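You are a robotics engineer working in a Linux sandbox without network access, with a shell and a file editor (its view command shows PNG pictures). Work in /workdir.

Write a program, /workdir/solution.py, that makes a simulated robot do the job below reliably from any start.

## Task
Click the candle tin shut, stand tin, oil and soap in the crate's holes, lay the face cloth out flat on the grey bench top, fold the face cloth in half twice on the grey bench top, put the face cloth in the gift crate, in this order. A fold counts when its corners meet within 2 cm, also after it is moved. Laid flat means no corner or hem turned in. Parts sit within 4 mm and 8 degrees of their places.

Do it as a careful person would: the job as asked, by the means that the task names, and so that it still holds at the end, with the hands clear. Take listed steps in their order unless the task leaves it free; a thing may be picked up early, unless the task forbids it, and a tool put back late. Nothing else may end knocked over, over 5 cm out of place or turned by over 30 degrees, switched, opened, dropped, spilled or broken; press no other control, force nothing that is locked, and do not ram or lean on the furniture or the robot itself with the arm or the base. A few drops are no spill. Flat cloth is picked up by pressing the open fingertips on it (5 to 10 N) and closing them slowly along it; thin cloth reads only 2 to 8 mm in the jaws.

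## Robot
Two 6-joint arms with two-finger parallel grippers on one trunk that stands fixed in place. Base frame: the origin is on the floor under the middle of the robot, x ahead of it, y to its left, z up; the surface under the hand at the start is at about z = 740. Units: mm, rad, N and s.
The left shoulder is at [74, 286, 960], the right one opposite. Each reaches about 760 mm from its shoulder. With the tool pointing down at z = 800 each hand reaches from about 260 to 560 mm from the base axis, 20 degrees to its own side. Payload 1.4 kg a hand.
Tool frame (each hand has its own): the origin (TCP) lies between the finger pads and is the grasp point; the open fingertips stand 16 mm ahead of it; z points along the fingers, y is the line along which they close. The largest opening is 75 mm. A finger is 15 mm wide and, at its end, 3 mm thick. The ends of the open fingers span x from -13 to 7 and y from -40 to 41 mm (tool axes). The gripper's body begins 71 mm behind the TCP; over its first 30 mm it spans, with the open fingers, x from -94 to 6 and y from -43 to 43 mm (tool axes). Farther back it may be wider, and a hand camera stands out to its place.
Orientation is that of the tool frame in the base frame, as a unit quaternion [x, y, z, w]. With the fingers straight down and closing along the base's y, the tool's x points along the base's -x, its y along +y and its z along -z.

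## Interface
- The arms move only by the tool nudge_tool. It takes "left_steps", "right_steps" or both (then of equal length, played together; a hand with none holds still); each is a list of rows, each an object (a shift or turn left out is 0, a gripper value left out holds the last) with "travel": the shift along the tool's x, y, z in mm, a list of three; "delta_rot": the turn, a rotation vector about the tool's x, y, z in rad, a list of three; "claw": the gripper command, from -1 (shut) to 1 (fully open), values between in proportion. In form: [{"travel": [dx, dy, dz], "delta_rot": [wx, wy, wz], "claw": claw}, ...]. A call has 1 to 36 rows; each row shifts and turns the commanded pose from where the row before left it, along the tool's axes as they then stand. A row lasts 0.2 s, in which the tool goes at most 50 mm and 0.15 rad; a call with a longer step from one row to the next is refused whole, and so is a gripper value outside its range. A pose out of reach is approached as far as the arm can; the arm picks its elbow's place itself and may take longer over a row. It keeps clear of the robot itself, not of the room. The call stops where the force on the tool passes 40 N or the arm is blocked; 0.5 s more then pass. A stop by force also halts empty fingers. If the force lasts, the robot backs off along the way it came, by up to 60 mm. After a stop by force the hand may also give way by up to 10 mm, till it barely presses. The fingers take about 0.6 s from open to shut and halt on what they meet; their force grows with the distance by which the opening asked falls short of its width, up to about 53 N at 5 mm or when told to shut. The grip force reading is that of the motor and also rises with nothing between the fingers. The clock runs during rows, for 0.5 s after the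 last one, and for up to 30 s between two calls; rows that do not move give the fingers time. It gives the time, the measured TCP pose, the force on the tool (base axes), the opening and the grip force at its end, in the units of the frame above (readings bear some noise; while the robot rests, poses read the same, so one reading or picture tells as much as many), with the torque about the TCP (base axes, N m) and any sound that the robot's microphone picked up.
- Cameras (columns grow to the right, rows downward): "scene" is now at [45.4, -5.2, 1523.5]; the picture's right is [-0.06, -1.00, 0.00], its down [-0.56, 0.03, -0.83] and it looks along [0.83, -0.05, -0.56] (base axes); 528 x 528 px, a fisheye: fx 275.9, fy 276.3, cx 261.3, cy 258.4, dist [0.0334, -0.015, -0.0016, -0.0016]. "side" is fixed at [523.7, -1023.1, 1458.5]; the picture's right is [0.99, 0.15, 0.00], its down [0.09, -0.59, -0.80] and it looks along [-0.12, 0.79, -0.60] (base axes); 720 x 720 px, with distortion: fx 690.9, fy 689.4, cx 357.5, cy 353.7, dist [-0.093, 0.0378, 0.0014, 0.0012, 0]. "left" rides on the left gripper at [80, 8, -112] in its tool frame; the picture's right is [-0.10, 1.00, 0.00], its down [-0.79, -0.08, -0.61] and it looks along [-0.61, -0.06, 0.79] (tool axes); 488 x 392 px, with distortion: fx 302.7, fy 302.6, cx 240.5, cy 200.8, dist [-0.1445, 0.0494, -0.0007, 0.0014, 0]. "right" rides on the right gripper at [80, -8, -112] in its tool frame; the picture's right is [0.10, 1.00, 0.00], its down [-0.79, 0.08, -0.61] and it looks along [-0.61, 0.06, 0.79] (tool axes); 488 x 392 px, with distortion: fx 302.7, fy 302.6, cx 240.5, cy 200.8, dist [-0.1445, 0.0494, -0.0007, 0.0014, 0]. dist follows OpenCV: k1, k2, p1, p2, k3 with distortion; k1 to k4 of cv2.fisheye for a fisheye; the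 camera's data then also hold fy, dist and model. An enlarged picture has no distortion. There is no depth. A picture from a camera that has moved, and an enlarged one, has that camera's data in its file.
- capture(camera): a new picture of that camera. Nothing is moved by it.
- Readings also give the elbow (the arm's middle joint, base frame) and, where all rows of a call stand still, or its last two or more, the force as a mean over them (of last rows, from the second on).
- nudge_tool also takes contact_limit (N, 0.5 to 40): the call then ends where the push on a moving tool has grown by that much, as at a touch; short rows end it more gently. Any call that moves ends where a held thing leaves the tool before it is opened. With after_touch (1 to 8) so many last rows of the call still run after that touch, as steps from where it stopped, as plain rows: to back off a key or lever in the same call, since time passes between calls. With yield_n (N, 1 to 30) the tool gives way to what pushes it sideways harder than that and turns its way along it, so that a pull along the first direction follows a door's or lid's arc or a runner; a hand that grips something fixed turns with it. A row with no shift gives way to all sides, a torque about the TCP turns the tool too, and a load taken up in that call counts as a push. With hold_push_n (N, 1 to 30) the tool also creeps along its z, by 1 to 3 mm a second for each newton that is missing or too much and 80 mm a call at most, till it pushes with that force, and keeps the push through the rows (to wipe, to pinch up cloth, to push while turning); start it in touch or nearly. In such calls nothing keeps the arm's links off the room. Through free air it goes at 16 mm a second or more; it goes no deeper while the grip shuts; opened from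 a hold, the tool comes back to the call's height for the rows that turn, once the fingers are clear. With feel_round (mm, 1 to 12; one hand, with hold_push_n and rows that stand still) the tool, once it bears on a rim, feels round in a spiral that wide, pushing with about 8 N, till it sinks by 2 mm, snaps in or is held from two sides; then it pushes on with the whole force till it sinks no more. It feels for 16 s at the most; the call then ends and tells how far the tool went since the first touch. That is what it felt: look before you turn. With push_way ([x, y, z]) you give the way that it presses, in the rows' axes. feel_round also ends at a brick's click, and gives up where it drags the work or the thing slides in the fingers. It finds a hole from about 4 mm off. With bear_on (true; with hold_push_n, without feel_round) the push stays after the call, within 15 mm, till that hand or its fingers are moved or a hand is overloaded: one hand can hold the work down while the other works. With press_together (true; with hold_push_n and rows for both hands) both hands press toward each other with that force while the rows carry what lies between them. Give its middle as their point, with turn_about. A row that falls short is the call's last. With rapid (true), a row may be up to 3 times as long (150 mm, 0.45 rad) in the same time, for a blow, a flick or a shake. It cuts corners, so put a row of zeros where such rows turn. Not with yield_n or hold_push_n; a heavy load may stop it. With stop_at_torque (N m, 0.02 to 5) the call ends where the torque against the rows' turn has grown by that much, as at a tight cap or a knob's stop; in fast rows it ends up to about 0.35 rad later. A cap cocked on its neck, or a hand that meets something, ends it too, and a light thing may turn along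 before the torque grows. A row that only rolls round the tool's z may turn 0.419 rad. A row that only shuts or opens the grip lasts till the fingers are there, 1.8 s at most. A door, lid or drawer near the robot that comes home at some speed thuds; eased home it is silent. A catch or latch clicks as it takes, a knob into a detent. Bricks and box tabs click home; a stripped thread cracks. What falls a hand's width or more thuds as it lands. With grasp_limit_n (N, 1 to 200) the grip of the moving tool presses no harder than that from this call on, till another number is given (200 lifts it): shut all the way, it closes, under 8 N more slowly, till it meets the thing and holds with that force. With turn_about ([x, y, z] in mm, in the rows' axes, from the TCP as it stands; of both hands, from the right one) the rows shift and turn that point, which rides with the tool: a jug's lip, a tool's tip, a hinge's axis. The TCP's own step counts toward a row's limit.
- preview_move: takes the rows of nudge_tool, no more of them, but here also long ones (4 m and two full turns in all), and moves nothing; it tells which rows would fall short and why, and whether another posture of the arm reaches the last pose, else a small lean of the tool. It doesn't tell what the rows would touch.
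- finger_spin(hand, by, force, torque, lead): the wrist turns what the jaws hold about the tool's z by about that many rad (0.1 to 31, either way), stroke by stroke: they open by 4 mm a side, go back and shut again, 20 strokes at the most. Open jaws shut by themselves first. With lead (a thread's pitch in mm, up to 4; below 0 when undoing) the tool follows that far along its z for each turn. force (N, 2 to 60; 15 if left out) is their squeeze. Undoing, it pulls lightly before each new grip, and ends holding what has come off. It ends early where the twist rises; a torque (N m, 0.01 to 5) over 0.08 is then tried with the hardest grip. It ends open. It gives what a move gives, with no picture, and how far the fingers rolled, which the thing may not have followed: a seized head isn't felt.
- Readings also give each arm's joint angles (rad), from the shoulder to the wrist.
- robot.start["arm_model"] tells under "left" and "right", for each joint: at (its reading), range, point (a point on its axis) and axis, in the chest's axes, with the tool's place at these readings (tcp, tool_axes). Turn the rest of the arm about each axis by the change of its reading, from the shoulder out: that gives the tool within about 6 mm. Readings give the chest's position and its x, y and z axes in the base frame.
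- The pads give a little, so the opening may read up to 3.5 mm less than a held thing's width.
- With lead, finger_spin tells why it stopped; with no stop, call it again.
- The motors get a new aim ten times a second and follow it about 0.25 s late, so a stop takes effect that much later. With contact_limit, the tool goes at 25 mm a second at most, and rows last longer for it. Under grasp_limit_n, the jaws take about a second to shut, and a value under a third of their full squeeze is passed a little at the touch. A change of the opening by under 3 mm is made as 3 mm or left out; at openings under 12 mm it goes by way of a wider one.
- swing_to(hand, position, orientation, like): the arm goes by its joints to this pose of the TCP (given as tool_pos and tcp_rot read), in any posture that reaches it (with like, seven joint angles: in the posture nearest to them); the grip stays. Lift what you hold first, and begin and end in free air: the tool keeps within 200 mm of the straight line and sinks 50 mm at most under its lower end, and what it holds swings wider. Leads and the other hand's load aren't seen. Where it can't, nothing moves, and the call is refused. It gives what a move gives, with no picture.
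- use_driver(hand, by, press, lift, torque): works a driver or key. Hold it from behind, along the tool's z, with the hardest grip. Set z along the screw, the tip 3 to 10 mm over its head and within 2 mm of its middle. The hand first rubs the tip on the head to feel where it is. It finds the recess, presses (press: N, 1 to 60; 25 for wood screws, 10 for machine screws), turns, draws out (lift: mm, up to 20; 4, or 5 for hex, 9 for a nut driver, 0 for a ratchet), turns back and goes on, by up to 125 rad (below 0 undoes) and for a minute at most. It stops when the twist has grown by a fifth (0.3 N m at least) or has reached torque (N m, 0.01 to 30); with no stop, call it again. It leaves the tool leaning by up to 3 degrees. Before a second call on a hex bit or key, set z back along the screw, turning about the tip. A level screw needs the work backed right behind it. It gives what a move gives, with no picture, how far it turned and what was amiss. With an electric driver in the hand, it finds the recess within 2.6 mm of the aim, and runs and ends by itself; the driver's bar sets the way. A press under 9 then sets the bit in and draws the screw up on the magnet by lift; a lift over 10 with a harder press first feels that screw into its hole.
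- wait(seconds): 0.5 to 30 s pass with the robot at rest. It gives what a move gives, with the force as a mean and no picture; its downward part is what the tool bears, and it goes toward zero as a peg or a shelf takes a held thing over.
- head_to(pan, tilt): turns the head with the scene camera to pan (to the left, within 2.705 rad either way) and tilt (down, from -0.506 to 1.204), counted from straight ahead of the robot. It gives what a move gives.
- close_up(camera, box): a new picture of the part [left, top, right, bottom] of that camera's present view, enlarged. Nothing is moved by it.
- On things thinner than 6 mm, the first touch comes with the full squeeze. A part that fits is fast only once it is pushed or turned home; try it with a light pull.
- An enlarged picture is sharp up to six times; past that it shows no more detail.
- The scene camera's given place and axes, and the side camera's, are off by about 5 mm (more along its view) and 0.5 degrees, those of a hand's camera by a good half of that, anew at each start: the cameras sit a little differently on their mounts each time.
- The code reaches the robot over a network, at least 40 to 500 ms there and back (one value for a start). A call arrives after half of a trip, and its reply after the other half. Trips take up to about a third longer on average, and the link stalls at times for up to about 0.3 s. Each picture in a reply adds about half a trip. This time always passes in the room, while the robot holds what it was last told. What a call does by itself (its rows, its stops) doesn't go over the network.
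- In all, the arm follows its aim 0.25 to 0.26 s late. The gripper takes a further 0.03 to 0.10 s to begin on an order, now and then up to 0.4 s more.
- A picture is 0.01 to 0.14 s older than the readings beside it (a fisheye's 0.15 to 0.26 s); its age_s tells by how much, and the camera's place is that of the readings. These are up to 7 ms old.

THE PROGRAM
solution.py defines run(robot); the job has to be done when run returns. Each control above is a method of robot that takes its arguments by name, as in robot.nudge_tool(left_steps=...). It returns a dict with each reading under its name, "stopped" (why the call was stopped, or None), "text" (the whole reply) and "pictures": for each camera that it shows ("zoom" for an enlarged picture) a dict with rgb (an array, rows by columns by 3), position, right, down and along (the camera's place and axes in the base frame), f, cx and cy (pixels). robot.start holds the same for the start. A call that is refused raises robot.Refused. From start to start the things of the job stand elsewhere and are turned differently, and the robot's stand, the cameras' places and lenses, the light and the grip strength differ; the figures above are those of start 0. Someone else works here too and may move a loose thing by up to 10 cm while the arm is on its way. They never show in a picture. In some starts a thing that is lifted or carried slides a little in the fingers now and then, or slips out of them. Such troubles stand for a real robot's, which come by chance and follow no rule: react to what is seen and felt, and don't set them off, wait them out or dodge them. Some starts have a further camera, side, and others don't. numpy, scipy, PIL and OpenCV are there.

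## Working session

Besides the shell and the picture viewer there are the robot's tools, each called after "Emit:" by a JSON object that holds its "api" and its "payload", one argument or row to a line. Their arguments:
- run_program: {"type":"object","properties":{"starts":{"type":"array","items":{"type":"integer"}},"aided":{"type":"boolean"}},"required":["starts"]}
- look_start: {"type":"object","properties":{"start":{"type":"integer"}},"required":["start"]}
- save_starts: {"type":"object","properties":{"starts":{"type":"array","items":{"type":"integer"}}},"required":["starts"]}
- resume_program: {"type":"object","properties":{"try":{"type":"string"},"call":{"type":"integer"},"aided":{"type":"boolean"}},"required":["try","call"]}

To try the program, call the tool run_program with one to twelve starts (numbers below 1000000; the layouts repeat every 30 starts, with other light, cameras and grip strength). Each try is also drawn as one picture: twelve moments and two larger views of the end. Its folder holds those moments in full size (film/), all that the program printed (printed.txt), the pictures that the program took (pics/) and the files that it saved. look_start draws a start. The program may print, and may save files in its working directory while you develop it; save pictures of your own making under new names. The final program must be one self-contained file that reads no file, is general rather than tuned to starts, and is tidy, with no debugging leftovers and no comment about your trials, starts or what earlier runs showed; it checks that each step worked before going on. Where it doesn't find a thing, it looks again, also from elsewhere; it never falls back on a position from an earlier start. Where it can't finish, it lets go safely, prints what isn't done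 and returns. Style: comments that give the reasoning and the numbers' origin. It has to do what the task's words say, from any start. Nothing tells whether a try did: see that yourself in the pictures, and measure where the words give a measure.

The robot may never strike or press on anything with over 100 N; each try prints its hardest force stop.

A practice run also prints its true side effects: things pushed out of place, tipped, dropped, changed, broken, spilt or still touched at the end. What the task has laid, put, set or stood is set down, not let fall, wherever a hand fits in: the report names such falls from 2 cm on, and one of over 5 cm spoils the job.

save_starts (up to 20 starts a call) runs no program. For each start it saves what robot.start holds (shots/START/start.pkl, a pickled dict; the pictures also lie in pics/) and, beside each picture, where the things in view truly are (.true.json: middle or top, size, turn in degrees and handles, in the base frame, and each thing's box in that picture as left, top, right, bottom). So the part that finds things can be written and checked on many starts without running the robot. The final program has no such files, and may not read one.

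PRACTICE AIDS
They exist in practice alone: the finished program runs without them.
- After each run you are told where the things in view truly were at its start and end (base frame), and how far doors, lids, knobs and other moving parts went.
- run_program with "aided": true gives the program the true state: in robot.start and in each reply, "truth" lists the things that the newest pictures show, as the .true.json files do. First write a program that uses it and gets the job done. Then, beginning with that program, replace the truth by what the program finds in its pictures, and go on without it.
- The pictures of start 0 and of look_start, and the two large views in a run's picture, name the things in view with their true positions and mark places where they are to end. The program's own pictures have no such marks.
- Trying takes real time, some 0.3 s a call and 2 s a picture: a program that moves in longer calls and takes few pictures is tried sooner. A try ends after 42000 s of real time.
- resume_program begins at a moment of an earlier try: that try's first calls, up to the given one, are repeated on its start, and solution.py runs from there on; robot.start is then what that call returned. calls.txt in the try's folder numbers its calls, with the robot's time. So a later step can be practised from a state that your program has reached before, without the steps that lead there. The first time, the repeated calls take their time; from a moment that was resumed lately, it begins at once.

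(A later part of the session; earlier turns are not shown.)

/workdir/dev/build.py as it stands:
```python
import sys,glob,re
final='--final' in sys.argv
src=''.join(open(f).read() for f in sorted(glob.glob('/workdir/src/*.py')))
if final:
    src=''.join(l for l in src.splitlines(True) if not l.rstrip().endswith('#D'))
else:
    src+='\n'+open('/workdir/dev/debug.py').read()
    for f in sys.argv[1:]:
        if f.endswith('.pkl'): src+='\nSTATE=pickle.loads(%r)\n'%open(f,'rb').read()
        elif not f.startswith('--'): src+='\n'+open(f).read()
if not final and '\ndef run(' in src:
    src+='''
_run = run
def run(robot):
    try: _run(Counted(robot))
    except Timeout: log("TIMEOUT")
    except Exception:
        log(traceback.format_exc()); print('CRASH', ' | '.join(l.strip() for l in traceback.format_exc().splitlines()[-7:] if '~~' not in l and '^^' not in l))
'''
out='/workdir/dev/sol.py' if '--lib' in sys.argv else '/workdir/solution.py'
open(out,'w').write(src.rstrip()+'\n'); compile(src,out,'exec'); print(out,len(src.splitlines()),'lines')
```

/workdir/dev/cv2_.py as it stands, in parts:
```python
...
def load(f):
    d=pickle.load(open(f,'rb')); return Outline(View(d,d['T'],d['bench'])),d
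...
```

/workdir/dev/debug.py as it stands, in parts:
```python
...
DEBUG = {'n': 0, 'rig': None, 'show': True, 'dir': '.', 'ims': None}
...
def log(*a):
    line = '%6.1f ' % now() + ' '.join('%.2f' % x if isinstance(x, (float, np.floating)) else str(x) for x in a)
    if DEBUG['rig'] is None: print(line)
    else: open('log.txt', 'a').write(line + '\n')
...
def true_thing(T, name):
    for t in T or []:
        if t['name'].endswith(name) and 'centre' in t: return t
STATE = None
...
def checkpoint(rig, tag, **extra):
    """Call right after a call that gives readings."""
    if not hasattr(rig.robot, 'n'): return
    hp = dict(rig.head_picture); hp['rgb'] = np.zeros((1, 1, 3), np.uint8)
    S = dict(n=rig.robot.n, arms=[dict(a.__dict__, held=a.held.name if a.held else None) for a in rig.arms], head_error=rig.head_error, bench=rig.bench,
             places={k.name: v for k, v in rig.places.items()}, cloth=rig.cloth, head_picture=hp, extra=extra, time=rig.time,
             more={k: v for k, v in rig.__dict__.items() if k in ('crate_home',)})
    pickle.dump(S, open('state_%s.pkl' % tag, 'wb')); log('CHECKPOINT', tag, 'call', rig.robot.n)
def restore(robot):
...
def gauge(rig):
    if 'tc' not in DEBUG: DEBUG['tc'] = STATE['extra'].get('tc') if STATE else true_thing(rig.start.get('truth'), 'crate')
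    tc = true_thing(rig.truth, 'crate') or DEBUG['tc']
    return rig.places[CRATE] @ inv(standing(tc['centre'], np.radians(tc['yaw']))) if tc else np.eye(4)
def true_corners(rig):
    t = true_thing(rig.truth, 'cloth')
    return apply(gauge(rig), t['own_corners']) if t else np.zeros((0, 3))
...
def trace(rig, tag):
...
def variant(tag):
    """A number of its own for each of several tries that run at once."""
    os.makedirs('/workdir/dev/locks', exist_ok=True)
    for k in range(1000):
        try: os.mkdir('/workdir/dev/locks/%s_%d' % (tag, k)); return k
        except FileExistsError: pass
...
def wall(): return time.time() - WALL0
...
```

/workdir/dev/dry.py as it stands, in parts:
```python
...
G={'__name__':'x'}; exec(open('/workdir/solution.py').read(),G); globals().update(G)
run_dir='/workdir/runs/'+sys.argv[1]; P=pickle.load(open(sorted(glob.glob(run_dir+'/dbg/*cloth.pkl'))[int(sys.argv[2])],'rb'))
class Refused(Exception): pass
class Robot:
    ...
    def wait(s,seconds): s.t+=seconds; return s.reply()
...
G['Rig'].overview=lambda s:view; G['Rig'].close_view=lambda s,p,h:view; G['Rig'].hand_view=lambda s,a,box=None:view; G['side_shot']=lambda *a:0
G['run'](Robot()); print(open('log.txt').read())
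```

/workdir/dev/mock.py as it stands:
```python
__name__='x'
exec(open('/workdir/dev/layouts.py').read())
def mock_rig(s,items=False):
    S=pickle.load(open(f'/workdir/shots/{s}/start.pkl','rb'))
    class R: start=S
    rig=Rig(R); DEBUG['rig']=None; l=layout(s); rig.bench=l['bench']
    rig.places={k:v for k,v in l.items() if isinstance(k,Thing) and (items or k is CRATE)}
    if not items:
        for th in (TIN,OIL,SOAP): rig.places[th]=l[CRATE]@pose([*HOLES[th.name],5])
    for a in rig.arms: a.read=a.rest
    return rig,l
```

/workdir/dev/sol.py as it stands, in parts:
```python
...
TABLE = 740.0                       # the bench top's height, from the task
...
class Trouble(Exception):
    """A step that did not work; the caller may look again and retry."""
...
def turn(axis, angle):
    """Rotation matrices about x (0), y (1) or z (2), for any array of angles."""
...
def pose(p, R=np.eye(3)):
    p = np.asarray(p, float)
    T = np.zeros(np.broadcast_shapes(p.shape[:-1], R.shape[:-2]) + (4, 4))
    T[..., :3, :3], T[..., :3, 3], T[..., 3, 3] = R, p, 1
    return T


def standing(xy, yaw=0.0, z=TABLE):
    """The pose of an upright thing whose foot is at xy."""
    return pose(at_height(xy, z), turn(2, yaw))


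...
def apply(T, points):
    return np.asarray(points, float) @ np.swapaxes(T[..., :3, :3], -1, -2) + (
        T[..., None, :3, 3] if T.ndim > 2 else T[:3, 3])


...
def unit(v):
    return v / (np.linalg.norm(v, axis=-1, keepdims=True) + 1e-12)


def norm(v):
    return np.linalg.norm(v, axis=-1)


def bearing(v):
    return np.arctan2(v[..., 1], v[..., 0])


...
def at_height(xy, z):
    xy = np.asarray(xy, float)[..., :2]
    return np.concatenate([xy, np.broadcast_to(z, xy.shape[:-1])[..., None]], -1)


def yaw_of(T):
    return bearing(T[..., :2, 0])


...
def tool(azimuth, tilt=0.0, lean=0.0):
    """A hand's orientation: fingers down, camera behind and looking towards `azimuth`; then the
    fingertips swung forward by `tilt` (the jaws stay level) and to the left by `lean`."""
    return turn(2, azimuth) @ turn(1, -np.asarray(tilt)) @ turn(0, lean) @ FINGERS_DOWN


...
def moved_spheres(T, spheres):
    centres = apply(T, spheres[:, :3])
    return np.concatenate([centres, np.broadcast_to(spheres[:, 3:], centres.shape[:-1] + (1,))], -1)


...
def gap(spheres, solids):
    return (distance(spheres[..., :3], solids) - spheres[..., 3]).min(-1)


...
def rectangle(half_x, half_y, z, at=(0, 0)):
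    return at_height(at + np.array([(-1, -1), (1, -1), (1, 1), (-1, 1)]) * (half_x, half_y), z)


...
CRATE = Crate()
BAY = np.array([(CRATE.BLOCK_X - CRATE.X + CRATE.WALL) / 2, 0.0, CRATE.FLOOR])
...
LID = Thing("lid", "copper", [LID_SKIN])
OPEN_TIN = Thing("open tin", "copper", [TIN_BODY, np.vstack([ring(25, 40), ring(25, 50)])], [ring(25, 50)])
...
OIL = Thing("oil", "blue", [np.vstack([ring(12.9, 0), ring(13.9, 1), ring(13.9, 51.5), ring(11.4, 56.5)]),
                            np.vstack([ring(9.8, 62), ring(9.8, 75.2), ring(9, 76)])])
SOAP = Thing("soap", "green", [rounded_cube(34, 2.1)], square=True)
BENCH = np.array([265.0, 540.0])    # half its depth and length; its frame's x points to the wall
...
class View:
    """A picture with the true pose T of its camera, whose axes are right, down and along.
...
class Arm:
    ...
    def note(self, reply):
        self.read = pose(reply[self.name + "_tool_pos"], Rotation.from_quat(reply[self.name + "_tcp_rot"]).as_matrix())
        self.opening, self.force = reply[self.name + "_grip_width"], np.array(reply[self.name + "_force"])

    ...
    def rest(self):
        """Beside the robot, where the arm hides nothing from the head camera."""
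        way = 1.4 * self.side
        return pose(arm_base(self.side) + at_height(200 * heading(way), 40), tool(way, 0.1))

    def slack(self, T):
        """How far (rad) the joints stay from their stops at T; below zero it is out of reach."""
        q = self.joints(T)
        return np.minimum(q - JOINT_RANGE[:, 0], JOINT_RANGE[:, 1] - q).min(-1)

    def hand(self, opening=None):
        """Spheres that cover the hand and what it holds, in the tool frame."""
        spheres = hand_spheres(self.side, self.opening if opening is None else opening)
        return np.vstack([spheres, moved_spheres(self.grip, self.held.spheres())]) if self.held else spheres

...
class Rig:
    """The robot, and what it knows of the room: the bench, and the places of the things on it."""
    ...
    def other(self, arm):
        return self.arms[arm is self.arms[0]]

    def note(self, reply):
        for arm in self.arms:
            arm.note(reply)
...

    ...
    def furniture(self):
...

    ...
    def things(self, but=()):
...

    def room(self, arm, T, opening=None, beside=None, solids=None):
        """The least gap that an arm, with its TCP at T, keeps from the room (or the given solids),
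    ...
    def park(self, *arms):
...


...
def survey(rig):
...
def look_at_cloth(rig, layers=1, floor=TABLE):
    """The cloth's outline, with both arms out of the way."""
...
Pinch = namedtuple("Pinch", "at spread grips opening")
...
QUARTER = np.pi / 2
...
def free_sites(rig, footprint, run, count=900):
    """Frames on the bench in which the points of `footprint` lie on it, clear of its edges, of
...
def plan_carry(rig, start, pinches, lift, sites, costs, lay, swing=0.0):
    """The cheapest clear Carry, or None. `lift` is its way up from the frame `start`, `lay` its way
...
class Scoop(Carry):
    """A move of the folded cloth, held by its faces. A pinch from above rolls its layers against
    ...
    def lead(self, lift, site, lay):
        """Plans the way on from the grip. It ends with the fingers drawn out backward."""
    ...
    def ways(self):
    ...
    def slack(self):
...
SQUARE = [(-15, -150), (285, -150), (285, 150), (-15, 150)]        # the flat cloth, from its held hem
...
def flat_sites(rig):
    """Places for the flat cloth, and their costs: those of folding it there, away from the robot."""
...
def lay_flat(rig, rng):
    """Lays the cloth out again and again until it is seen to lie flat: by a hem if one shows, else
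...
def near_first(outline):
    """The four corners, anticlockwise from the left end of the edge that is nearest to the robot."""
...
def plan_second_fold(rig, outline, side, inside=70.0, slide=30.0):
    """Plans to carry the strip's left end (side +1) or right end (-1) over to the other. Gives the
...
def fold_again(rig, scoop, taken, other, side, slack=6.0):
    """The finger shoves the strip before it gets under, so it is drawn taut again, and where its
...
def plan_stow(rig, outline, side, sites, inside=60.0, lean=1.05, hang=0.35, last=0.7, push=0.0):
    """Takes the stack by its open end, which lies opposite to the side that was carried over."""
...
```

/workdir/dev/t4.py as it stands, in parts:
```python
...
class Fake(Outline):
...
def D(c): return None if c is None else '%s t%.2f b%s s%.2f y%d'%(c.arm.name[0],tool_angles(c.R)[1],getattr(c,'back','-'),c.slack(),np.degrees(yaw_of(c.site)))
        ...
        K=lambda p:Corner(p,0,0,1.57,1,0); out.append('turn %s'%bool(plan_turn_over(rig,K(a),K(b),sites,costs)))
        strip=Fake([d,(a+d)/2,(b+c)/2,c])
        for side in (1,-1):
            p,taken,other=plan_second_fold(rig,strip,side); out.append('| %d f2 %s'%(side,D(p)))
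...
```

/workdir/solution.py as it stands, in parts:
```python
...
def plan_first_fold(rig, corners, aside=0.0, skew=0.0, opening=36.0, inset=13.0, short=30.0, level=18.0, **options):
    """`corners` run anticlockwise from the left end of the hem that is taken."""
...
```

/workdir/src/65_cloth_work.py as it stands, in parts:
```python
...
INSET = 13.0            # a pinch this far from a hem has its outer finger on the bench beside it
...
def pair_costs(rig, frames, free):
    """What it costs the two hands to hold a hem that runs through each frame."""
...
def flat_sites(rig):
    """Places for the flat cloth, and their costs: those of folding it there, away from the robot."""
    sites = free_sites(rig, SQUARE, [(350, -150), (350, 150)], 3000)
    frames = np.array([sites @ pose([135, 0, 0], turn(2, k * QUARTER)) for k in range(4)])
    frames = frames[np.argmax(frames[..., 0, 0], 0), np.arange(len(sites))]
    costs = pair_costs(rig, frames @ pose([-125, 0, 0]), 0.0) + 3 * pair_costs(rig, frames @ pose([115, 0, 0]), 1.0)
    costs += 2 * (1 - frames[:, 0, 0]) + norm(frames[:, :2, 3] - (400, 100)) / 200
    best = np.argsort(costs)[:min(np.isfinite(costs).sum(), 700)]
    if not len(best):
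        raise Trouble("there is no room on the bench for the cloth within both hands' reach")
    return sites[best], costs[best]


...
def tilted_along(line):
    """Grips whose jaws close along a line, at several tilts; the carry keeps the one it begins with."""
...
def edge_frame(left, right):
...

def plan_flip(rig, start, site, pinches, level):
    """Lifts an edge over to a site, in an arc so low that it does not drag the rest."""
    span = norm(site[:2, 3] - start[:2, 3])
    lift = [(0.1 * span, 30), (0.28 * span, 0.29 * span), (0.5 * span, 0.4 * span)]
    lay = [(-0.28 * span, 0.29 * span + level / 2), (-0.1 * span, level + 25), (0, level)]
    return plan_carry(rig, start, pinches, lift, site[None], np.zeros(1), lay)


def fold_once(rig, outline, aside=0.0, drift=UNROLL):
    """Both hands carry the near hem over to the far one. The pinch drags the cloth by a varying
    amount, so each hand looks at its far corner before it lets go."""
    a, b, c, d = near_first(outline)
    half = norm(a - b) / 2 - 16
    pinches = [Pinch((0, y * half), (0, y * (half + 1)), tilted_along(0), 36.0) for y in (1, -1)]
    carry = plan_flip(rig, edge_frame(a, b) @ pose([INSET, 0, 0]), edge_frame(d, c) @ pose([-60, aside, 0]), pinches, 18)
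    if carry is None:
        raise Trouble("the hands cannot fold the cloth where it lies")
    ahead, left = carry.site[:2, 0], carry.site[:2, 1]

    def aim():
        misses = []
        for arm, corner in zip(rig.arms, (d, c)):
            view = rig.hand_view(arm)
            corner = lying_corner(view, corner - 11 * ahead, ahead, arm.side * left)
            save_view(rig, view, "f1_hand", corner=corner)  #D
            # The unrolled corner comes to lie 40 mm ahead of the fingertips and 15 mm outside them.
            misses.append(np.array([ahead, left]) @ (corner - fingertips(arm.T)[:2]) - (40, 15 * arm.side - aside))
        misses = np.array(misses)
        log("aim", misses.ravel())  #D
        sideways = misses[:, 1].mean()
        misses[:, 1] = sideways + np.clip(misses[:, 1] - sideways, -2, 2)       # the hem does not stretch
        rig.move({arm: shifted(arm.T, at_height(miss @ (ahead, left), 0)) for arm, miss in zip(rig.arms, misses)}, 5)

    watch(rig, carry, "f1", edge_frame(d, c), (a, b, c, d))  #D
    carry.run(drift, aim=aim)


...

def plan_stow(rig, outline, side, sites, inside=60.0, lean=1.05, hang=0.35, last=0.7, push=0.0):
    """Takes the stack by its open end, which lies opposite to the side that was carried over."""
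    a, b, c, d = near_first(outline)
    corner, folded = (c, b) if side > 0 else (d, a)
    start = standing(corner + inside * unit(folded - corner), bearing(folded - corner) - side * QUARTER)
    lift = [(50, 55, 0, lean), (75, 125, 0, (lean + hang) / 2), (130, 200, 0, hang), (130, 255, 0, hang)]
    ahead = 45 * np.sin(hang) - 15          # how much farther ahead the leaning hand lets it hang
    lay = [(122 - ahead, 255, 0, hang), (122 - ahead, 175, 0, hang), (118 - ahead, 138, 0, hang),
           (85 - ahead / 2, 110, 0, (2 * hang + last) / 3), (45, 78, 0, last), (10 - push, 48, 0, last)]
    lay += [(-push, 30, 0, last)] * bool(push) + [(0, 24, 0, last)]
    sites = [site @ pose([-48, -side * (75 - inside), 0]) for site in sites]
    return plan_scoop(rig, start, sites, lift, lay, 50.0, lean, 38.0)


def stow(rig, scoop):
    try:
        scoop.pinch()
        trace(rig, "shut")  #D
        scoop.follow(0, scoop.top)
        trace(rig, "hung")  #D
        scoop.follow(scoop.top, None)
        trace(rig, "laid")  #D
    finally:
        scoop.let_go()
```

```bash
cd /workdir; cat > dev/t5.py <<'EOF'
exec(open('/workdir/dev/t4.py').read())
def plan_scoop(rig, start, sites, lift, lay, opening, lean, slide):
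    for arm, way, tilt in product(rig.arms, (QUARTER, -QUARTER), (-0.2, 0, 0.25, 0.5, 0.75,.95)):
        S=lambda:Scoop(rig, arm, tool(way, tilt), start, opening, lean, slide)
        s0=arm.slack(S().way_in).min()
        if s0>0.08:
            for site in sites:
                p=S().lead([S().shut]+lift,site,lay); sl=[arm.slack(w) for w,_ in p.ways()]
                if min(map(min,sl))<-.1: continue
                R=[rig.room(arm,w,o,rig.other(arm).rest,rig.things()+[rig.wall()]) for w,o in p.ways()]
                B=[gap(moved_spheres(w,arm.hand(o)[arm.hand(o)[:,2]<-20]),rig.furniture()).min() for w,o in p.ways()]
                print(arm.name,'%.1f'%way,tilt,'yaw %d'%np.degrees(yaw_of(site)),'slack',[(round(float(x.min()),2),int(x.argmin()),len(x)) for x in sl],'room',[(round(x.min()),int(x.argmin())) for x in R],'bench',np.round(B))
for s in eval(sys.argv[1]):
    print(s); rig,l=mock_rig(s); sites,costs=flat_sites(rig); o=Fake(apply(sites[0],at_height(SQUARE,0))); a,b,c,d=near_first(o)
    m=(c+d)/2; mm=(a+b+c+d)/4; st=Fake([m,mm,(b+c)/2,c]); plan_stow(rig,st,1,[rig.places[CRATE]@pose(BAY,turn(2,k*QUARTER)) for k in range(4)])
EOF
python3 dev/t5.py "[6,10,14,21]"
```

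```text
6
right -1.6 0.5 yaw 27 slack [(0.76, 0, 3), (0.22, 6, 25), (0.4, 2, 3)] room [(37, 1), (12, 24), (2, 0)] bench [ 9. 42. 37.]
right -1.6 0.75 yaw 27 slack [(0.48, 1, 3), (0.37, 24, 25), (0.26, 2, 3)] room [(38, 1), (9, 24), (0, 0)] bench [ 7. 36. 34.]
right -1.6 0.75 yaw 117 slack [(0.48, 1, 3), (0.52, 0, 24), (0.34, 2, 3)] room [(38, 1), (-8, 23), (-15, 1)] bench [ 7. 36. 34.]
right -1.6 0.95 yaw 27 slack [(0.21, 1, 3), (0.28, 0, 25), (0.2, 2, 3)] room [(46, 1), (5, 24), (-4, 0)] bench [ 5. 16. 16.]
right -1.6 0.95 yaw 117 slack [(0.21, 1, 3), (0.28, 0, 24), (0.44, 2, 3)] room [(46, 1), (-3, 23), (-11, 1)] bench [ 5. 16. 16.]
10
right -1.6 0.75 yaw 89 slack [(0.49, 2, 3), (0.53, 0, 25), (0.66, 2, 3)] room [(82, 1), (-19, 24), (-19, 0)] bench [ 7. 36. 34.]
right -1.6 0.95 yaw 89 slack [(0.22, 1, 3), (0.29, 0, 25), (0.67, 2, 3)] room [(86, 1), (-40, 24), (-40, 0)] bench [ 5. 16. 16.]
14
right -1.6 0.5 yaw 52 slack [(0.57, 2, 3), (0.54, 7, 25), (0.94, 2, 3)] room [(49, 1), (26, 24), (2, 0)] bench [ 9. 42. 37.]
right -1.6 0.75 yaw 52 slack [(0.21, 1, 3), (0.31, 0, 25), (0.77, 1, 3)] room [(69, 1), (23, 24), (1, 0)] bench [ 7. 36. 34.]
21
right -1.6 0.75 yaw 80 slack [(0.67, 2, 3), (0.31, 15, 24), (0.41, 2, 3)] room [(53, 1), (-7, 23), (-19, 0)] bench [ 7. 36. 34.]
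right -1.6 0.95 yaw 80 slack [(0.4, 1, 3), (0.45, 0, 24), (0.82, 2, 3)] room [(58, 1), (-30, 23), (-40, 0)] bench [ 5. 21. 16.]
```

```bash
cd /workdir; cat > dev/t6.py <<'EOF'
exec(open('/workdir/dev/t4.py').read())
rig,l=mock_rig(22); rig.places={}
def pick(st):
    a,b,c,d=near_first(st); start=standing(c+60*unit(b-c),bearing(b-c)-QUARTER)
    return [t for t in (-.2,0,.25,.5,.75) if rig.arms[1].slack(Scoop(rig,rig.arms[1],tool(-QUARTER,t),start,50.,1.05,38.).way_in).min()>.12]
for yaw in (0,-20,20):
  print('yaw',yaw)
  for x in (340,380,420,460,500):
    out=[]
    for y in (50,100,150,200,250):
        P=apply(standing((x,y),np.radians(yaw)),rectangle(75,148,0)); strip=Fake(P); a,b,c,d=near_first(strip); p=plan_second_fold(rig,strip,1)[0]
        out.append('%-24s %-10s'%(D(p)[2:-5] if p else None,pick(Fake([(c+d)/2,(a+b)/2,b,c]))[:1]))
    print(x,*out)
EOF
python3 dev/t6.py
```

```text
yaw 0
340 t0.50 b0.2 s0.33         [-0.2]     t0.50 b0.4 s0.21         [-0.2]     t0.50 b0.6 s0.12         [-0.2]     t0.50 b0.6 s0.35         [-0.2]     t0.50 b0.6 s0.36         [-0.2]    
380 t0.50 b0.02 s0.50        [-0.2]     t0.75 b0.6 s0.15         [-0.2]     t0.75 b0.6 s0.33         [-0.2]     t0.50 b0.6 s0.35         [-0.2]     t0.50 b0.6 s0.41         [-0.2]    
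420 t0.75 b0.2 s0.16         [-0.2]     t0.75 b0.4 s0.30         [-0.2]     t0.75 b0.6 s0.44         [-0.2]     t0.50 b0.6 s0.33         [-0.2]     t0.50 b0.6 s0.42         [-0.2]    
460 t0.75 b0.2 s0.20         [-0.2]     t0.75 b0.4 s0.35         [-0.2]     t0.75 b0.6 s0.47         [-0.2]     t0.75 b0.6 s0.40         [-0.2]     t0.50 b0.6 s0.42         [0]       
500 t0.75 b0.02 s0.37        [0]        t0.75 b0.2 s0.50         [0]        t0.75 b0.6 s0.22         [0]        t0.75 b0.6 s0.43         [0]        t0.50 b0.6 s0.42         [0.25]    
yaw -20
340 t0.25 b0.02 s0.44        [-0.2]     t0.25 b0.02 s0.21        [-0.2]     None                     [-0.2]     None                     [-0.2]     None                     [-0.2]    
380 t0.50 b0.4 s0.42         [-0.2]     t0.50 b0.6 s0.42         [-0.2]     t0.50 b0.6 s0.34         [-0.2]     t0.75 b0.2 s0.34         [-0.2]     t0.75 b0.2 s0.23         [-0.2]    
420 t0.75 b0.6 s0.43         [-0.2]     t0.50 b0.6 s0.42         [-0.2]     t0.50 b0.6 s0.27         [-0.2]     t0.75 b0.6 s0.34         [-0.2]     t0.75 b0.6 s0.23         [-0.2]    
460 t0.75 b0.6 s0.44         [-0.2]     t0.50 b0.6 s0.42         [-0.2]     t0.75 b0.6 s0.35         [-0.2]     t0.75 b0.6 s0.34         [-0.2]     t0.75 b0.6 s0.17         [-0.2]    
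500 t0.75 b0.6 s0.45         [-0.2]     t0.75 b0.6 s0.39         [-0.2]     t0.75 b0.6 s0.36         [-0.2]     t0.75 b0.6 s0.34         [-0.2]     None                     [-0.2]    
yaw 20
340 None                     [0]        None                     [0]        t-0.20 b0.02 s0.08       [0]        t0.00 b0.2 s0.15         [0]        t0.00 b0.2 s0.20         [0]       
380 None                     [0.25]     t0.25 b0.02 s0.15        [0]        t0.25 b0.02 s0.45        [0]        t0.25 b0.2 s0.28         [0]        t0.50 b0.4 s0.42         [0.25]    
420 None                     [0.25]     t0.50 b0.02 s0.17        [0.25]     t0.50 b0.2 s0.11         [0.25]     t0.50 b0.2 s0.45         [0.25]     t0.50 b0.4 s0.33         [0.25]    
460 None                     [0.25]     None                     [0.25]     t0.50 b0.02 s0.32        [0.25]     t0.75 b0.4 s0.13         [0.25]     t0.75 b0.6 s0.31         [0.5]     
500 None                     [0.5]      None                     [0.5]      t0.75 b0.02 s0.12        [0.5]      t0.75 b0.2 s0.25         [0.5]      t0.75 b0.4 s0.41         [0.5]     
```

```bash
cd /workdir; python3 - <<'EOF'
p='src/65_cloth_work.py'; s=open(p).read()
s=s.replace('''+ 3 * pair_costs(rig, frames @ pose([115, 0, 0]), 1.0)
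    costs += 2 * (1 - frames[:, 0, 0]) + norm(frames[:, :2, 3] - (400, 100)) / 200''','''+ pair_costs(rig, frames @ pose([115, 0, 0]), 1.0)
    costs += 3 * abs(yaw_of(frames) + 0.1) + norm(frames[:, :2, 3] - (400, 180)) / 60''')
s=s.replace('''def plan_flip(rig, start, site, pinches, level):
    """Lifts an edge over to a site, in an arc so low that it does not drag the rest."""
    span = norm(site[:2, 3] - start[:2, 3])
    lift = [(0.1 * span, 30), (0.28 * span, 0.29 * span), (0.5 * span, 0.4 * span)]
    lay = [(-0.28 * span, 0.29 * span + level / 2), (-0.1 * span, level + 25), (0, level)]
    return plan_carry(rig, start, pinches, lift, site[None], np.zeros(1), lay)


''','''def plan_first_fold(rig, corners, drag, aside):
    """Draws the cloth so far towards the robot, then lifts its near hem over to the far one, in an
    arc so low that it drags no more. Held 60 mm high, the hem reaches 22 mm less far."""
    a, b, c, d = corners
    half = norm(a - b) / 2 - 16
    pinches = [Pinch((0, y * half), (0, y * (half + 1)), tilted_along(0), 36.0) for y in (1, -1)]
    lift = [(0, 30), (min(22 - drag, 0), 60)] if drag else [(22, 30)]
    lift += [(62 - drag, 75), (110 - drag, 90)]
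    return plan_carry(rig, edge_frame(a, b) @ pose([INSET, 0, 0]), pinches, lift,
                      (edge_frame(d, c) @ pose([-60 - drag, aside, 0]))[None], np.zeros(1), [(-62, 74), (-22, 43), (0, 18)])


''')
s=s.replace('''    a, b, c, d = near_first(outline)
    half = norm(a - b) / 2 - 16
    pinches = [Pinch((0, y * half), (0, y * (half + 1)), tilted_along(0), 36.0) for y in (1, -1)]
    carry = plan_flip(rig, edge_frame(a, b) @ pose([INSET, 0, 0]), edge_frame(d, c) @ pose([-60, aside, 0]), pinches, 18)
    if carry is None:
        raise Trouble("the hands cannot fold the cloth where it lies")
    ahead, left = carry.site[:2, 0], carry.site[:2, 1]
''','''    a, b, c, d = corners = near_first(outline)
    ahead, left = edge_frame(d, c)[:2, :2].T
    # The second fold needs the strip's middle within about 450 mm, and all of it on the bench.
    room = min((apply(inv(rig.bench), at_height([a + d, b + c], 0) / 2)[:, 0].min() + BENCH[0] - 30)
               / (ahead @ rig.bench[:2, 0]), (c + d)[0] / 2 - 75 - 450)
    drags = [drag for drag in np.arange(min(room, 130), 25, -25)] + [0]
    carry, drag = next(((carry, drag) for drag in drags for carry in [plan_first_fold(rig, corners, drag, aside)] if carry),
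                       (None, 0))
    if carry is None:
        raise Trouble("the hands cannot fold the cloth where it lies")
    log("drag", drag)  #D
''')
s=s.replace("corner - 11 * ahead, ahead, arm.side * left)","corner - (11 + drag) * ahead, ahead, arm.side * left)")
s=s.replace('''"f1", edge_frame(d, c), (a, b, c, d))''','''"f1", edge_frame(d, c) @ pose([-drag, 0, 0]), (a, b, c, d))''')
i=s.index('def plan_stow('); j=s.index('def stow(')
s=s[:i]+'''def plan_stow(rig, outline, side, sites, inside=60.0, lean=1.05, hangs=(0.35, 0.7), push=0.0):
    """Takes the stack by its open end, which lies opposite to the side that was carried over. The
    hand leans as far at the end, and comes as low, as the crate's walls let it."""
    a, b, c, d = near_first(outline)
    corner, folded = (c, b) if side > 0 else (d, a)
    start = standing(corner + inside * unit(folded - corner), bearing(folded - corner) - side * QUARTER)
    sites = [site @ pose([-48, -side * (75 - inside), 0]) for site in sites]
    for (last, level), hang in product(((0.7, 24), (0.5, 24), (0.7, 34), (0.5, 34), (0.3, 30), (0.5, 44)), hangs):
        lift = [(50, 55, 0, lean), (65, 125, 0, (lean + hang) / 2), (80, 215, 0, hang)]
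        ahead = 45 * np.sin(hang) - 15          # how much farther ahead the leaning hand lets it hang
        lay = [(122 - ahead, 215, 0, hang), (122 - ahead, 175, 0, hang), (118 - ahead, 138, 0, hang),
               (85 - ahead / 2, 110, 0, (2 * hang + last) / 3), (45, 78, 0, last), (10 - push, level + 24, 0, last)]
        lay += [(-push, level + 6, 0, last)] * bool(push) + [(0, level, 0, last)]
        plan = plan_scoop(rig, start, sites, lift, lay, 50.0, lean, 38.0)
        if plan:
            plan.back = (last, level, hang)  #D
            return plan


'''+s[j:]
open(p,'w').write(s)
p='dev/t4.py'; s=open(p).read()
s=s.replace("strip=Fake([d,(a+d)/2,(b+c)/2,c])","""G={}
        def watch(rig,carry,name,F,corners): G['F']=F; raise KeyError
        try: fold_once(rig,o)
        except KeyError: pass
        by=G['F'][:2,3]-(c+d)/2; out.append('drag %d'%norm(by)); a,b,c,d=np.array([a,b,c,d])+by
        strip=Fake([d,(a+d)/2,(b+c)/2,c])""").replace("for side in (1,-1):","for side in (1,):")
open(p,'w').write(s)
EOF
python3 dev/build.py --lib; python3 dev/t4.py "range(30)"
```

```text
/workdir/dev/sol.py 1949 lines
0 centre [486. 156.] yaw -5 turn True drag 109 | 1 f2 l t0.75 b0.6 s0.41 y-95 stow r t0.00 b(0.7, 24, 0.7) s0.37 y7 bay [ 582. -357.] 1s
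1 centre [486. 206.] yaw -5 turn True drag 109 | 1 f2 l t0.50 b0.6 s0.42 y-95 stow r t0.25 b(0.5, 24, 0.7) s0.62 y19 bay [ 591. -339.] 1s
2 centre [401. 197.] yaw -4 turn True drag 25 | 1 f2 l t0.50 b0.6 s0.38 y-94 stow None bay [ 551. -104.] 2s
3 centre [387. 191.] yaw -5 turn True drag 0 | 1 f2 l t0.50 b0.6 s0.37 y-95 stow r t0.50 b(0.5, 24, 0.35) s0.36 y42 bay [ 549. -360.] 1s
4 centre [433. 167.] yaw -2 turn True drag 57 | 1 f2 l t0.75 b0.6 s0.42 y-92 stow r t0.25 b(0.5, 24, 0.7) s0.34 y-6 bay [ 543. -297.] 1s
5 centre [393. 170.] yaw -6 turn True drag 0 | 1 f2 l t0.75 b0.6 s0.40 y-96 stow r t0.50 b(0.5, 24, 0.35) s0.50 y75 bay [ 549. -398.] 1s
6 centre [393. 170.] yaw -6 turn True drag 0 | 1 f2 l t0.75 b0.6 s0.40 y-96 stow r t0.50 b(0.5, 24, 0.35) s0.50 y27 bay [ 485. -339.] 1s
7 centre [396. 177.] yaw -8 turn True drag 0 | 1 f2 l t0.50 b0.6 s0.35 y-98 stow r t0.25 b(0.7, 24, 0.7) s0.54 y69 bay [ 519. -391.] 1s
8 centre [362. 203.] yaw 0 turn False drag 0 | 1 f2 None stow None bay [685. -57.] 1s
9 centre [483. 167.] yaw -2 turn True drag 107 | 1 f2 l t0.75 b0.6 s0.42 y-92 stow r t0.50 b(0.5, 24, 0.7) s0.46 y14 bay [ 630. -487.] 1s
10 centre [395. 177.] yaw -3 turn True drag 0 | 1 f2 l t0.75 b0.6 s0.41 y-93 stow r t0.50 b(0.5, 24, 0.35) s0.32 y89 bay [ 556. -390.] 1s
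11 centre [436. 170.] yaw -2 turn True drag 59 | 1 f2 l t0.75 b0.6 s0.41 y-92 stow r t0.25 b(0.7, 24, 0.7) s0.75 y24 bay [ 530. -411.] 1s
12 centre [482. 200.] yaw 1 turn True drag 106 | 1 f2 l t0.75 b0.6 s0.40 y-88 stow None bay [661. -82.] 2s
13 centre [483. 151.] yaw -2 turn True drag 107 | 1 f2 l t0.75 b0.6 s0.44 y-92 stow r t0.50 b(0.3, 30, 0.7) s0.34 y54 bay [ 652. -207.] 2s
14 centre [399. 183.] yaw -6 turn True drag 0 | 1 f2 l t0.75 b0.6 s0.40 y-96 stow r t0.25 b(0.7, 24, 0.7) s0.66 y52 bay [ 523. -395.] 1s
15 centre [395. 177.] yaw -3 turn True drag 0 | 1 f2 l t0.75 b0.6 s0.41 y-93 stow r t0.25 b(0.5, 24, 0.7) s0.53 y-14 bay [ 560. -437.] 1s
16 centre [403. 177.] yaw -4 turn True drag 26 | 1 f2 l t0.75 b0.6 s0.40 y-94 stow r t0.25 b(0.7, 24, 0.7) s0.52 y22 bay [ 498. -308.] 1s
17 centre [436. 156.] yaw -5 turn True drag 59 | 1 f2 l t0.75 b0.6 s0.41 y-95 stow r t0.50 b(0.5, 24, 0.7) s0.43 y47 bay [ 633. -435.] 1s
18 TROUBLE there is no room on the bench for the cloth within both hands' reach bay [714.  30.] 0s
19 TROUBLE there is no room on the bench for the cloth within both hands' reach bay [530. 338.] 0s
20 centre [436. 170.] yaw -2 turn True drag 59 | 1 f2 l t0.75 b0.6 s0.41 y-92 stow r t0.50 b(0.5, 24, 0.35) s0.17 y40 bay [ 593. -391.] 1s
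21 centre [486. 156.] yaw -5 turn True drag 109 | 1 f2 l t0.75 b0.6 s0.41 y-95 stow r t0.00 b(0.5, 24, 0.7) s0.25 y-9 bay [ 641. -414.] 1s
22 centre [395. 177.] yaw -3 turn True drag 0 | 1 f2 l t0.75 b0.6 s0.41 y-93 stow r t0.25 b(0.7, 24, 0.7) s0.48 y41 bay [ 506. -531.] 1s
23 centre [436. 156.] yaw -5 turn True drag 59 | 1 f2 l t0.75 b0.6 s0.41 y-95 stow r t0.25 b(0.5, 24, 0.7) s0.44 y20 bay [ 599. -442.] 2s
24 centre [397. 162.] yaw -8 turn False drag 0 | 1 f2 None stow None bay [695.   8.] 2s
25 centre [486. 156.] yaw -5 turn True drag 109 | 1 f2 l t0.75 b0.6 s0.41 y-95 stow r t0.00 b(0.7, 24, 0.7) s0.37 y-6 bay [ 563. -370.] 1s
26 centre [486. 156.] yaw -5 turn True drag 109 | 1 f2 l t0.75 b0.6 s0.41 y-95 stow r t0.75 b(0.5, 44, 0.7) s0.28 y51 bay [ 684. -405.] 2s
27 centre [394. 180.] yaw -10 turn True drag 0 | 1 f2 None stow None bay [724.  -5.] 2s
28 centre [382. 168.] yaw -6 turn True drag 0 | 1 f2 l t0.75 b0.6 s0.40 y-96 stow r t0.50 b(0.5, 24, 0.35) s0.47 y14 bay [ 475. -263.] 1s
29 centre [395. 177.] yaw -3 turn True drag 0 | 1 f2 l t0.75 b0.6 s0.41 y-93 stow r t0.25 b(0.7, 24, 0.7) s0.56 y-17 bay [ 506. -492.] 1s
```

```bash
cd /workdir; cat > dev/common.py <<'EOF'
def place_items(rig):
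    G=gauge(rig)
    for n,th in (('candle tin',OPEN_TIN),('bottle',OIL),('cube',SOAP),('lid',LID)):
        t=true_thing(rig.start['truth'],n)
        if t: rig.places[th]=G@standing(t['centre'],np.radians(t['yaw']))
def cp(rig,tag,**kw): rig.park(); rig.note(rig.robot.wait(seconds=.5)); gauge(rig); checkpoint(rig,tag,tc=DEBUG['tc'],**kw)
EOF
cat > dev/c10.py <<'EOF'
def cycle(rig,o,rng,n):
    side=DEBUG['side']=1; DEBUG['hand']=('f2 down','f2 laid','st down','st laid'); DEBUG['head']=('f2 laid',)
    fold_once(rig,o,aside=-5.); o=look_at_cloth(rig,2); trace(rig,'after'); cp(rig,'half%d'%n,idx=DEBUG['idx'])
    P=dict(inside=float(rng.choice([65,75])),slide=float(rng.choice([26,36]))); log('VAR2',P)
    plan,taken,other=plan_second_fold(rig,o,side,**P)
    if plan is None: return log('no second fold')
    fold_again(rig,plan,taken,other,side); o=look_at_cloth(rig,4); trace(rig,'after'); cp(rig,'quarter%d'%n,idx=DEBUG['idx'])
    C=true_corners(rig)[:,:2]
    if norm(C[:,None]-C).max()>45 and 'dry' not in DEBUG: return
    P=dict(inside=float(rng.choice([50,65])),lean=float(rng.choice([1.05,1.17])),push=float(rng.choice([0,18])),hangs=[(.35,.7),(.7,)][rng.integers(2)]); log('VAR3',P)
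    plan=plan_stow(rig,o,side,[rig.places[CRATE]@pose(BAY,turn(2,k*QUARTER)) for k in range(4)],**P) if wall()>DEBUG['bay'] else None; inbay=bool(plan)
    if plan is None:
        sites=free_sites(rig,[(-95,-95),(95,-95),(95,95),(-95,95)],[(-130,0),(110,0)],3000); sites=sites[np.argsort(norm(sites[:,:2,3]-(440,0))/100+abs(yaw_of(sites)-1.))[:40:5]]
        plan=plan_stow(rig,o,side,sites,**P)
    if plan is None: return log('no stow')
    watch(rig,plan,'st',plan.start); stow(rig,plan); o=look_at_cloth(rig,4,TABLE+5*inbay); trace(rig,'after'); log('inbay',inbay)
    return inbay
def run(robot):
    DEBUG['wall']=2800; DEBUG['bay']=1900
    if STATE: rig=restore(robot); rig.note(rig.robot.wait(seconds=.5)); rng=np.random.default_rng(0)
    else: rig=Rig(robot); survey(rig); place_items(rig); cp(rig,'cal'); rng=np.random.default_rng(variant('c10'))
    for n in range(4):
        o=lay_flat(rig,rng); cp(rig,'flat%d'%n)
        try:
            if cycle(rig,o,rng,n): break
        except Exception: log(traceback.format_exc()); DEBUG.pop('frame',0)
        if 'dry' in DEBUG: break
EOF
python3 - <<'EOF'
p='/workdir/dev/dry.py'; s=open(p).read()
s=s.replace("P=pickle.load(open(sorted(glob.glob(run_dir+'/dbg/*cloth.pkl'))[int(sys.argv[2])],'rb'))","PS=[pickle.load(open(sorted(glob.glob(run_dir+'/dbg/*cloth.pkl'))[int(k)],'rb')) for k in sys.argv[2].split(',')]; P=PS[0]; DEBUG['dry']=1")
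s=s.replace("G['run'](Robot())","""look0=look_at_cloth
def look(*a,**k):
    global P,view
    P=PS.pop(0) if PS else P; view=View(dict(rgb=P['rgb'],f=P['f'],cx=P['cx'],cy=P['cy']),P['T'],P['bench']); return look0(*a,**k)
G['look_at_cloth']=look
G['run'](Robot())""")
open(p,'w').write(s)
EOF
grep -c CLOTH runs/024_start37/log.txt; grep "CLOTH\|CHECK" runs/024_start37/log.txt | head -20
python3 dev/build.py dev/common.py dev/c10.py runs/024_start37/state_flat0.pkl; python3 dev/dry.py 024_start37 2,3,4,4 | cut -c1-220
```

```text
10
  49.1 CHECKPOINT cal call 41
  50.8 CLOTH area 0.31 sides [260.  94. 200.  99.] true 0.31 [ 97. 163. 261.  63.] 802.00
  87.8 CLOTH area 0.54 sides [  7. 426.   5. 426.] true 0.52 [232. 236. 288. 282.] 762.00
 124.7 CLOTH area 1.03 sides [297. 295. 295. 298.] true 1.00 [297. 293. 295. 296.] 747.00
 126.5 CHECKPOINT flat0 call 67
 151.7 CLOTH area 0.53 sides [304. 153. 301. 148.] true 0.51 [296.  16. 296.  10.] 757.00
 153.4 CHECKPOINT half0 call 82
 178.0 CLOTH area 0.28 sides [147. 150. 158. 160.] true 0.27 [11. 14. 29. 16.] 770.00
 179.7 CHECKPOINT quarter0 call 96
 217.7 CLOTH area 0.29 sides [147. 165. 148. 146.] true 0.27 [15. 18. 25. 17.] 776.00
 245.1 CLOTH area 0.27 sides [163. 147. 141. 142.] true 0.26 [12. 18. 22. 17.] 776.00
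 247.3 CLOTH area 0.27 sides [163. 148. 141. 142.] true 0.26 [12. 18. 22. 17.] 776.00
 284.3 CLOTH area 0.59 sides [238. 168. 304. 130.] true 0.57 [128. 270.  63. 199.] 770.00
 325.1 CLOTH area 0.86 sides [286. 206. 292. 293.] true 0.84 [293. 291. 123. 284.] 762.00
/workdir/solution.py 1993 lines
 127.5 CLOTH area 1.02 sides [296. 292. 295. 297.] true 1.00 [297. 293. 295. 296.] 747.00
 128.0 CHECKPOINT flat0 call 70
 128.0 drag 36.24
 128.0 carry [('left', [90.0, 0.0]), ('right', [90.0, 0.0])] [286.4 176.7 740. ] [-10.7   0. ] -> [465.9 131.6 740. ] [-11.5   0. ] 0.00 rows 17
 128.0   T f1 before [75.0, 75.0] [[-262, 150, 3], [-257, -148, 5], [37, -149, 3], [34, 146, 6]] [[-497, 282, 243], [-298, -698, 248]]
 135.2   T f1 down [36.0, 36.0] [[-262, 150, 3], [-257, -148, 5], [37, -149, 3], [34, 146, 6]] [[-247, 135, 10], [-243, -129, 10]]
 138.3 pinch 0 36.00 left [310.8 306.4 766.1] [79.3  0.  -0. ] off [ 0.   0.  10.1] w 8 [0 0 0]
 138.3 pinch 0 36.00 right [261.9  46.9 766.1] [79.3 -0.  -0. ] off [ 0.   0.  10.1] w 8 [0 0 0]
 138.3   T f1 pinched [8, 8] [[-262, 150, 3], [-257, -148, 5], [37, -149, 3], [34, 146, 6]] [[-247, 135, 10], [-243, -129, 10]]
 143.5 aim [9.  4.5 9.  2. ]
 145.0   T f1 laid [8, 8] [[-262, 150, 3], [-257, -148, 5], [37, -149, 3], [34, 146, 6]] [[-51, 133, 18], [-51, -136, 18]]
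 154.3 CLOTH area 0.50 sides [300. 147. 296. 144.] true 0.51 [296.  16. 296.  10.] 757.00
 154.3   T f1 after [36.0, 36.0] [[28, 142, 13], [30, -154, 13], [17, -153, 3], [22, 143, 5]] RES L [6, -2, 8] R [13, -1, 10]
 154.8 CHECKPOINT half0 call 80
 154.8 VAR2 {'inside': 75.0, 'slide': 36.0}
 154.8 scoop left [90.0, 43.0] [513.1 274.5 740. ] [-101.7    0. ] -> [458.    8.8 740. ] [-101.7    0. ] -0.77 back 0.60 slack 0.39
 154.8   T f2 before [36.0] [[1, -15, 3], [2, -2, 13], [-294, -4, 13], [-295, -11, 5]] [[-431, -531, 244]]
 160.4   T f2 down [44.0] [[1, -15, 3], [2, -2, 13], [-294, -4, 13], [-295, -11, 5]] [[-298, -75, 30]]
 164.7   T f2 slid [44.0] [[1, -15, 3], [2, -2, 13], [-294, -4, 13], [-295, -11, 5]] [[-248, -75, 30]]
 167.2   T f2 shut [8] [[1, -15, 3], [2, -2, 13], [-294, -4, 13], [-295, -11, 5]] [[-248, -75, 30]]
 169.5   T f2 taut [8] [[1, -15, 3], [2, -2, 13], [-294, -4, 13], [-295, -11, 5]] [[-288, -75, 26]]
 169.5 within 6.00 corner moved [ 2. -0.]
 174.6   T f2 laid [8] [[1, -15, 3], [2, -2, 13], [-294, -4, 13], [-295, -11, 5]] [[-10, -75, 31]]
 183.5 CLOTH area 0.25 sides [145. 135. 150. 149.] true 0.27 [11. 14. 29. 16.] 770.00
 183.5   T f2 after [30.0] [[-12, -12, 3], [-10, 0, 10], [-19, -3, 16], [-32, -7, 23]] RES [[1, 13], [-7, 10], [-20, 5]] SPREAD 23
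 184.0 CHECKPOINT quarter0 call 90
 184.0 VAR3 {'inside': 65.0, 'lean': 1.05, 'push': 0.0, 'hangs': (0.35, 0.7)}
 184.0 scoop right [-90.0, 29.0] [458.9  -5.1 740. ] [77.9  0. ] -> [437.3 -45.8 740. ] [70.8  0. ] -0.25 back (0.7, 24, 0.35) slack 0.41
 184.0   T st before [36.0] [[1, -59, 3], [-1, -72, 10], [8, -69, 16], [21, -64, 23]] [[-559, 253, 244]]
 190.8   T st down [50.0] [[1, -59, 3], [-1, -72, 10], [8, -69, 16], [21, -64, 23]] [[0, 0, 32]]
 195.1   T st slid [50.0] [[1, -59, 3], [-1, -72, 10], [8, -69, 16], [21, -64, 23]] [[52, 0, 32]]
 197.8   T st shut [8] [[1, -59, 3], [-1, -72, 10], [8, -69, 16], [21, -64, 23]] [[52, 0, 32]]
 201.1   T st hung [8] [[54, -66, 3], [54, -78, 10], [62, -74, 16], [74, -68, 23]] [[122, 0, 218]]
 204.8   T st laid [8] [[54, -66, 3], [54, -78, 10], [62, -74, 16], [74, -68, 23]] [[0, 0, 26]]
 212.7 CLOTH area 0.25 sides [145. 135. 150. 149.] true 0.27 [11. 14. 29. 16.] 770.00
 212.7   T st after [30.0] [[54, -66, 3], [54, -78, 10], [62, -74, 16], [74, -68, 23]] RES [[0, -13], [8, -9], [21, -2]] SPREAD 23
 212.7 inbay False
```

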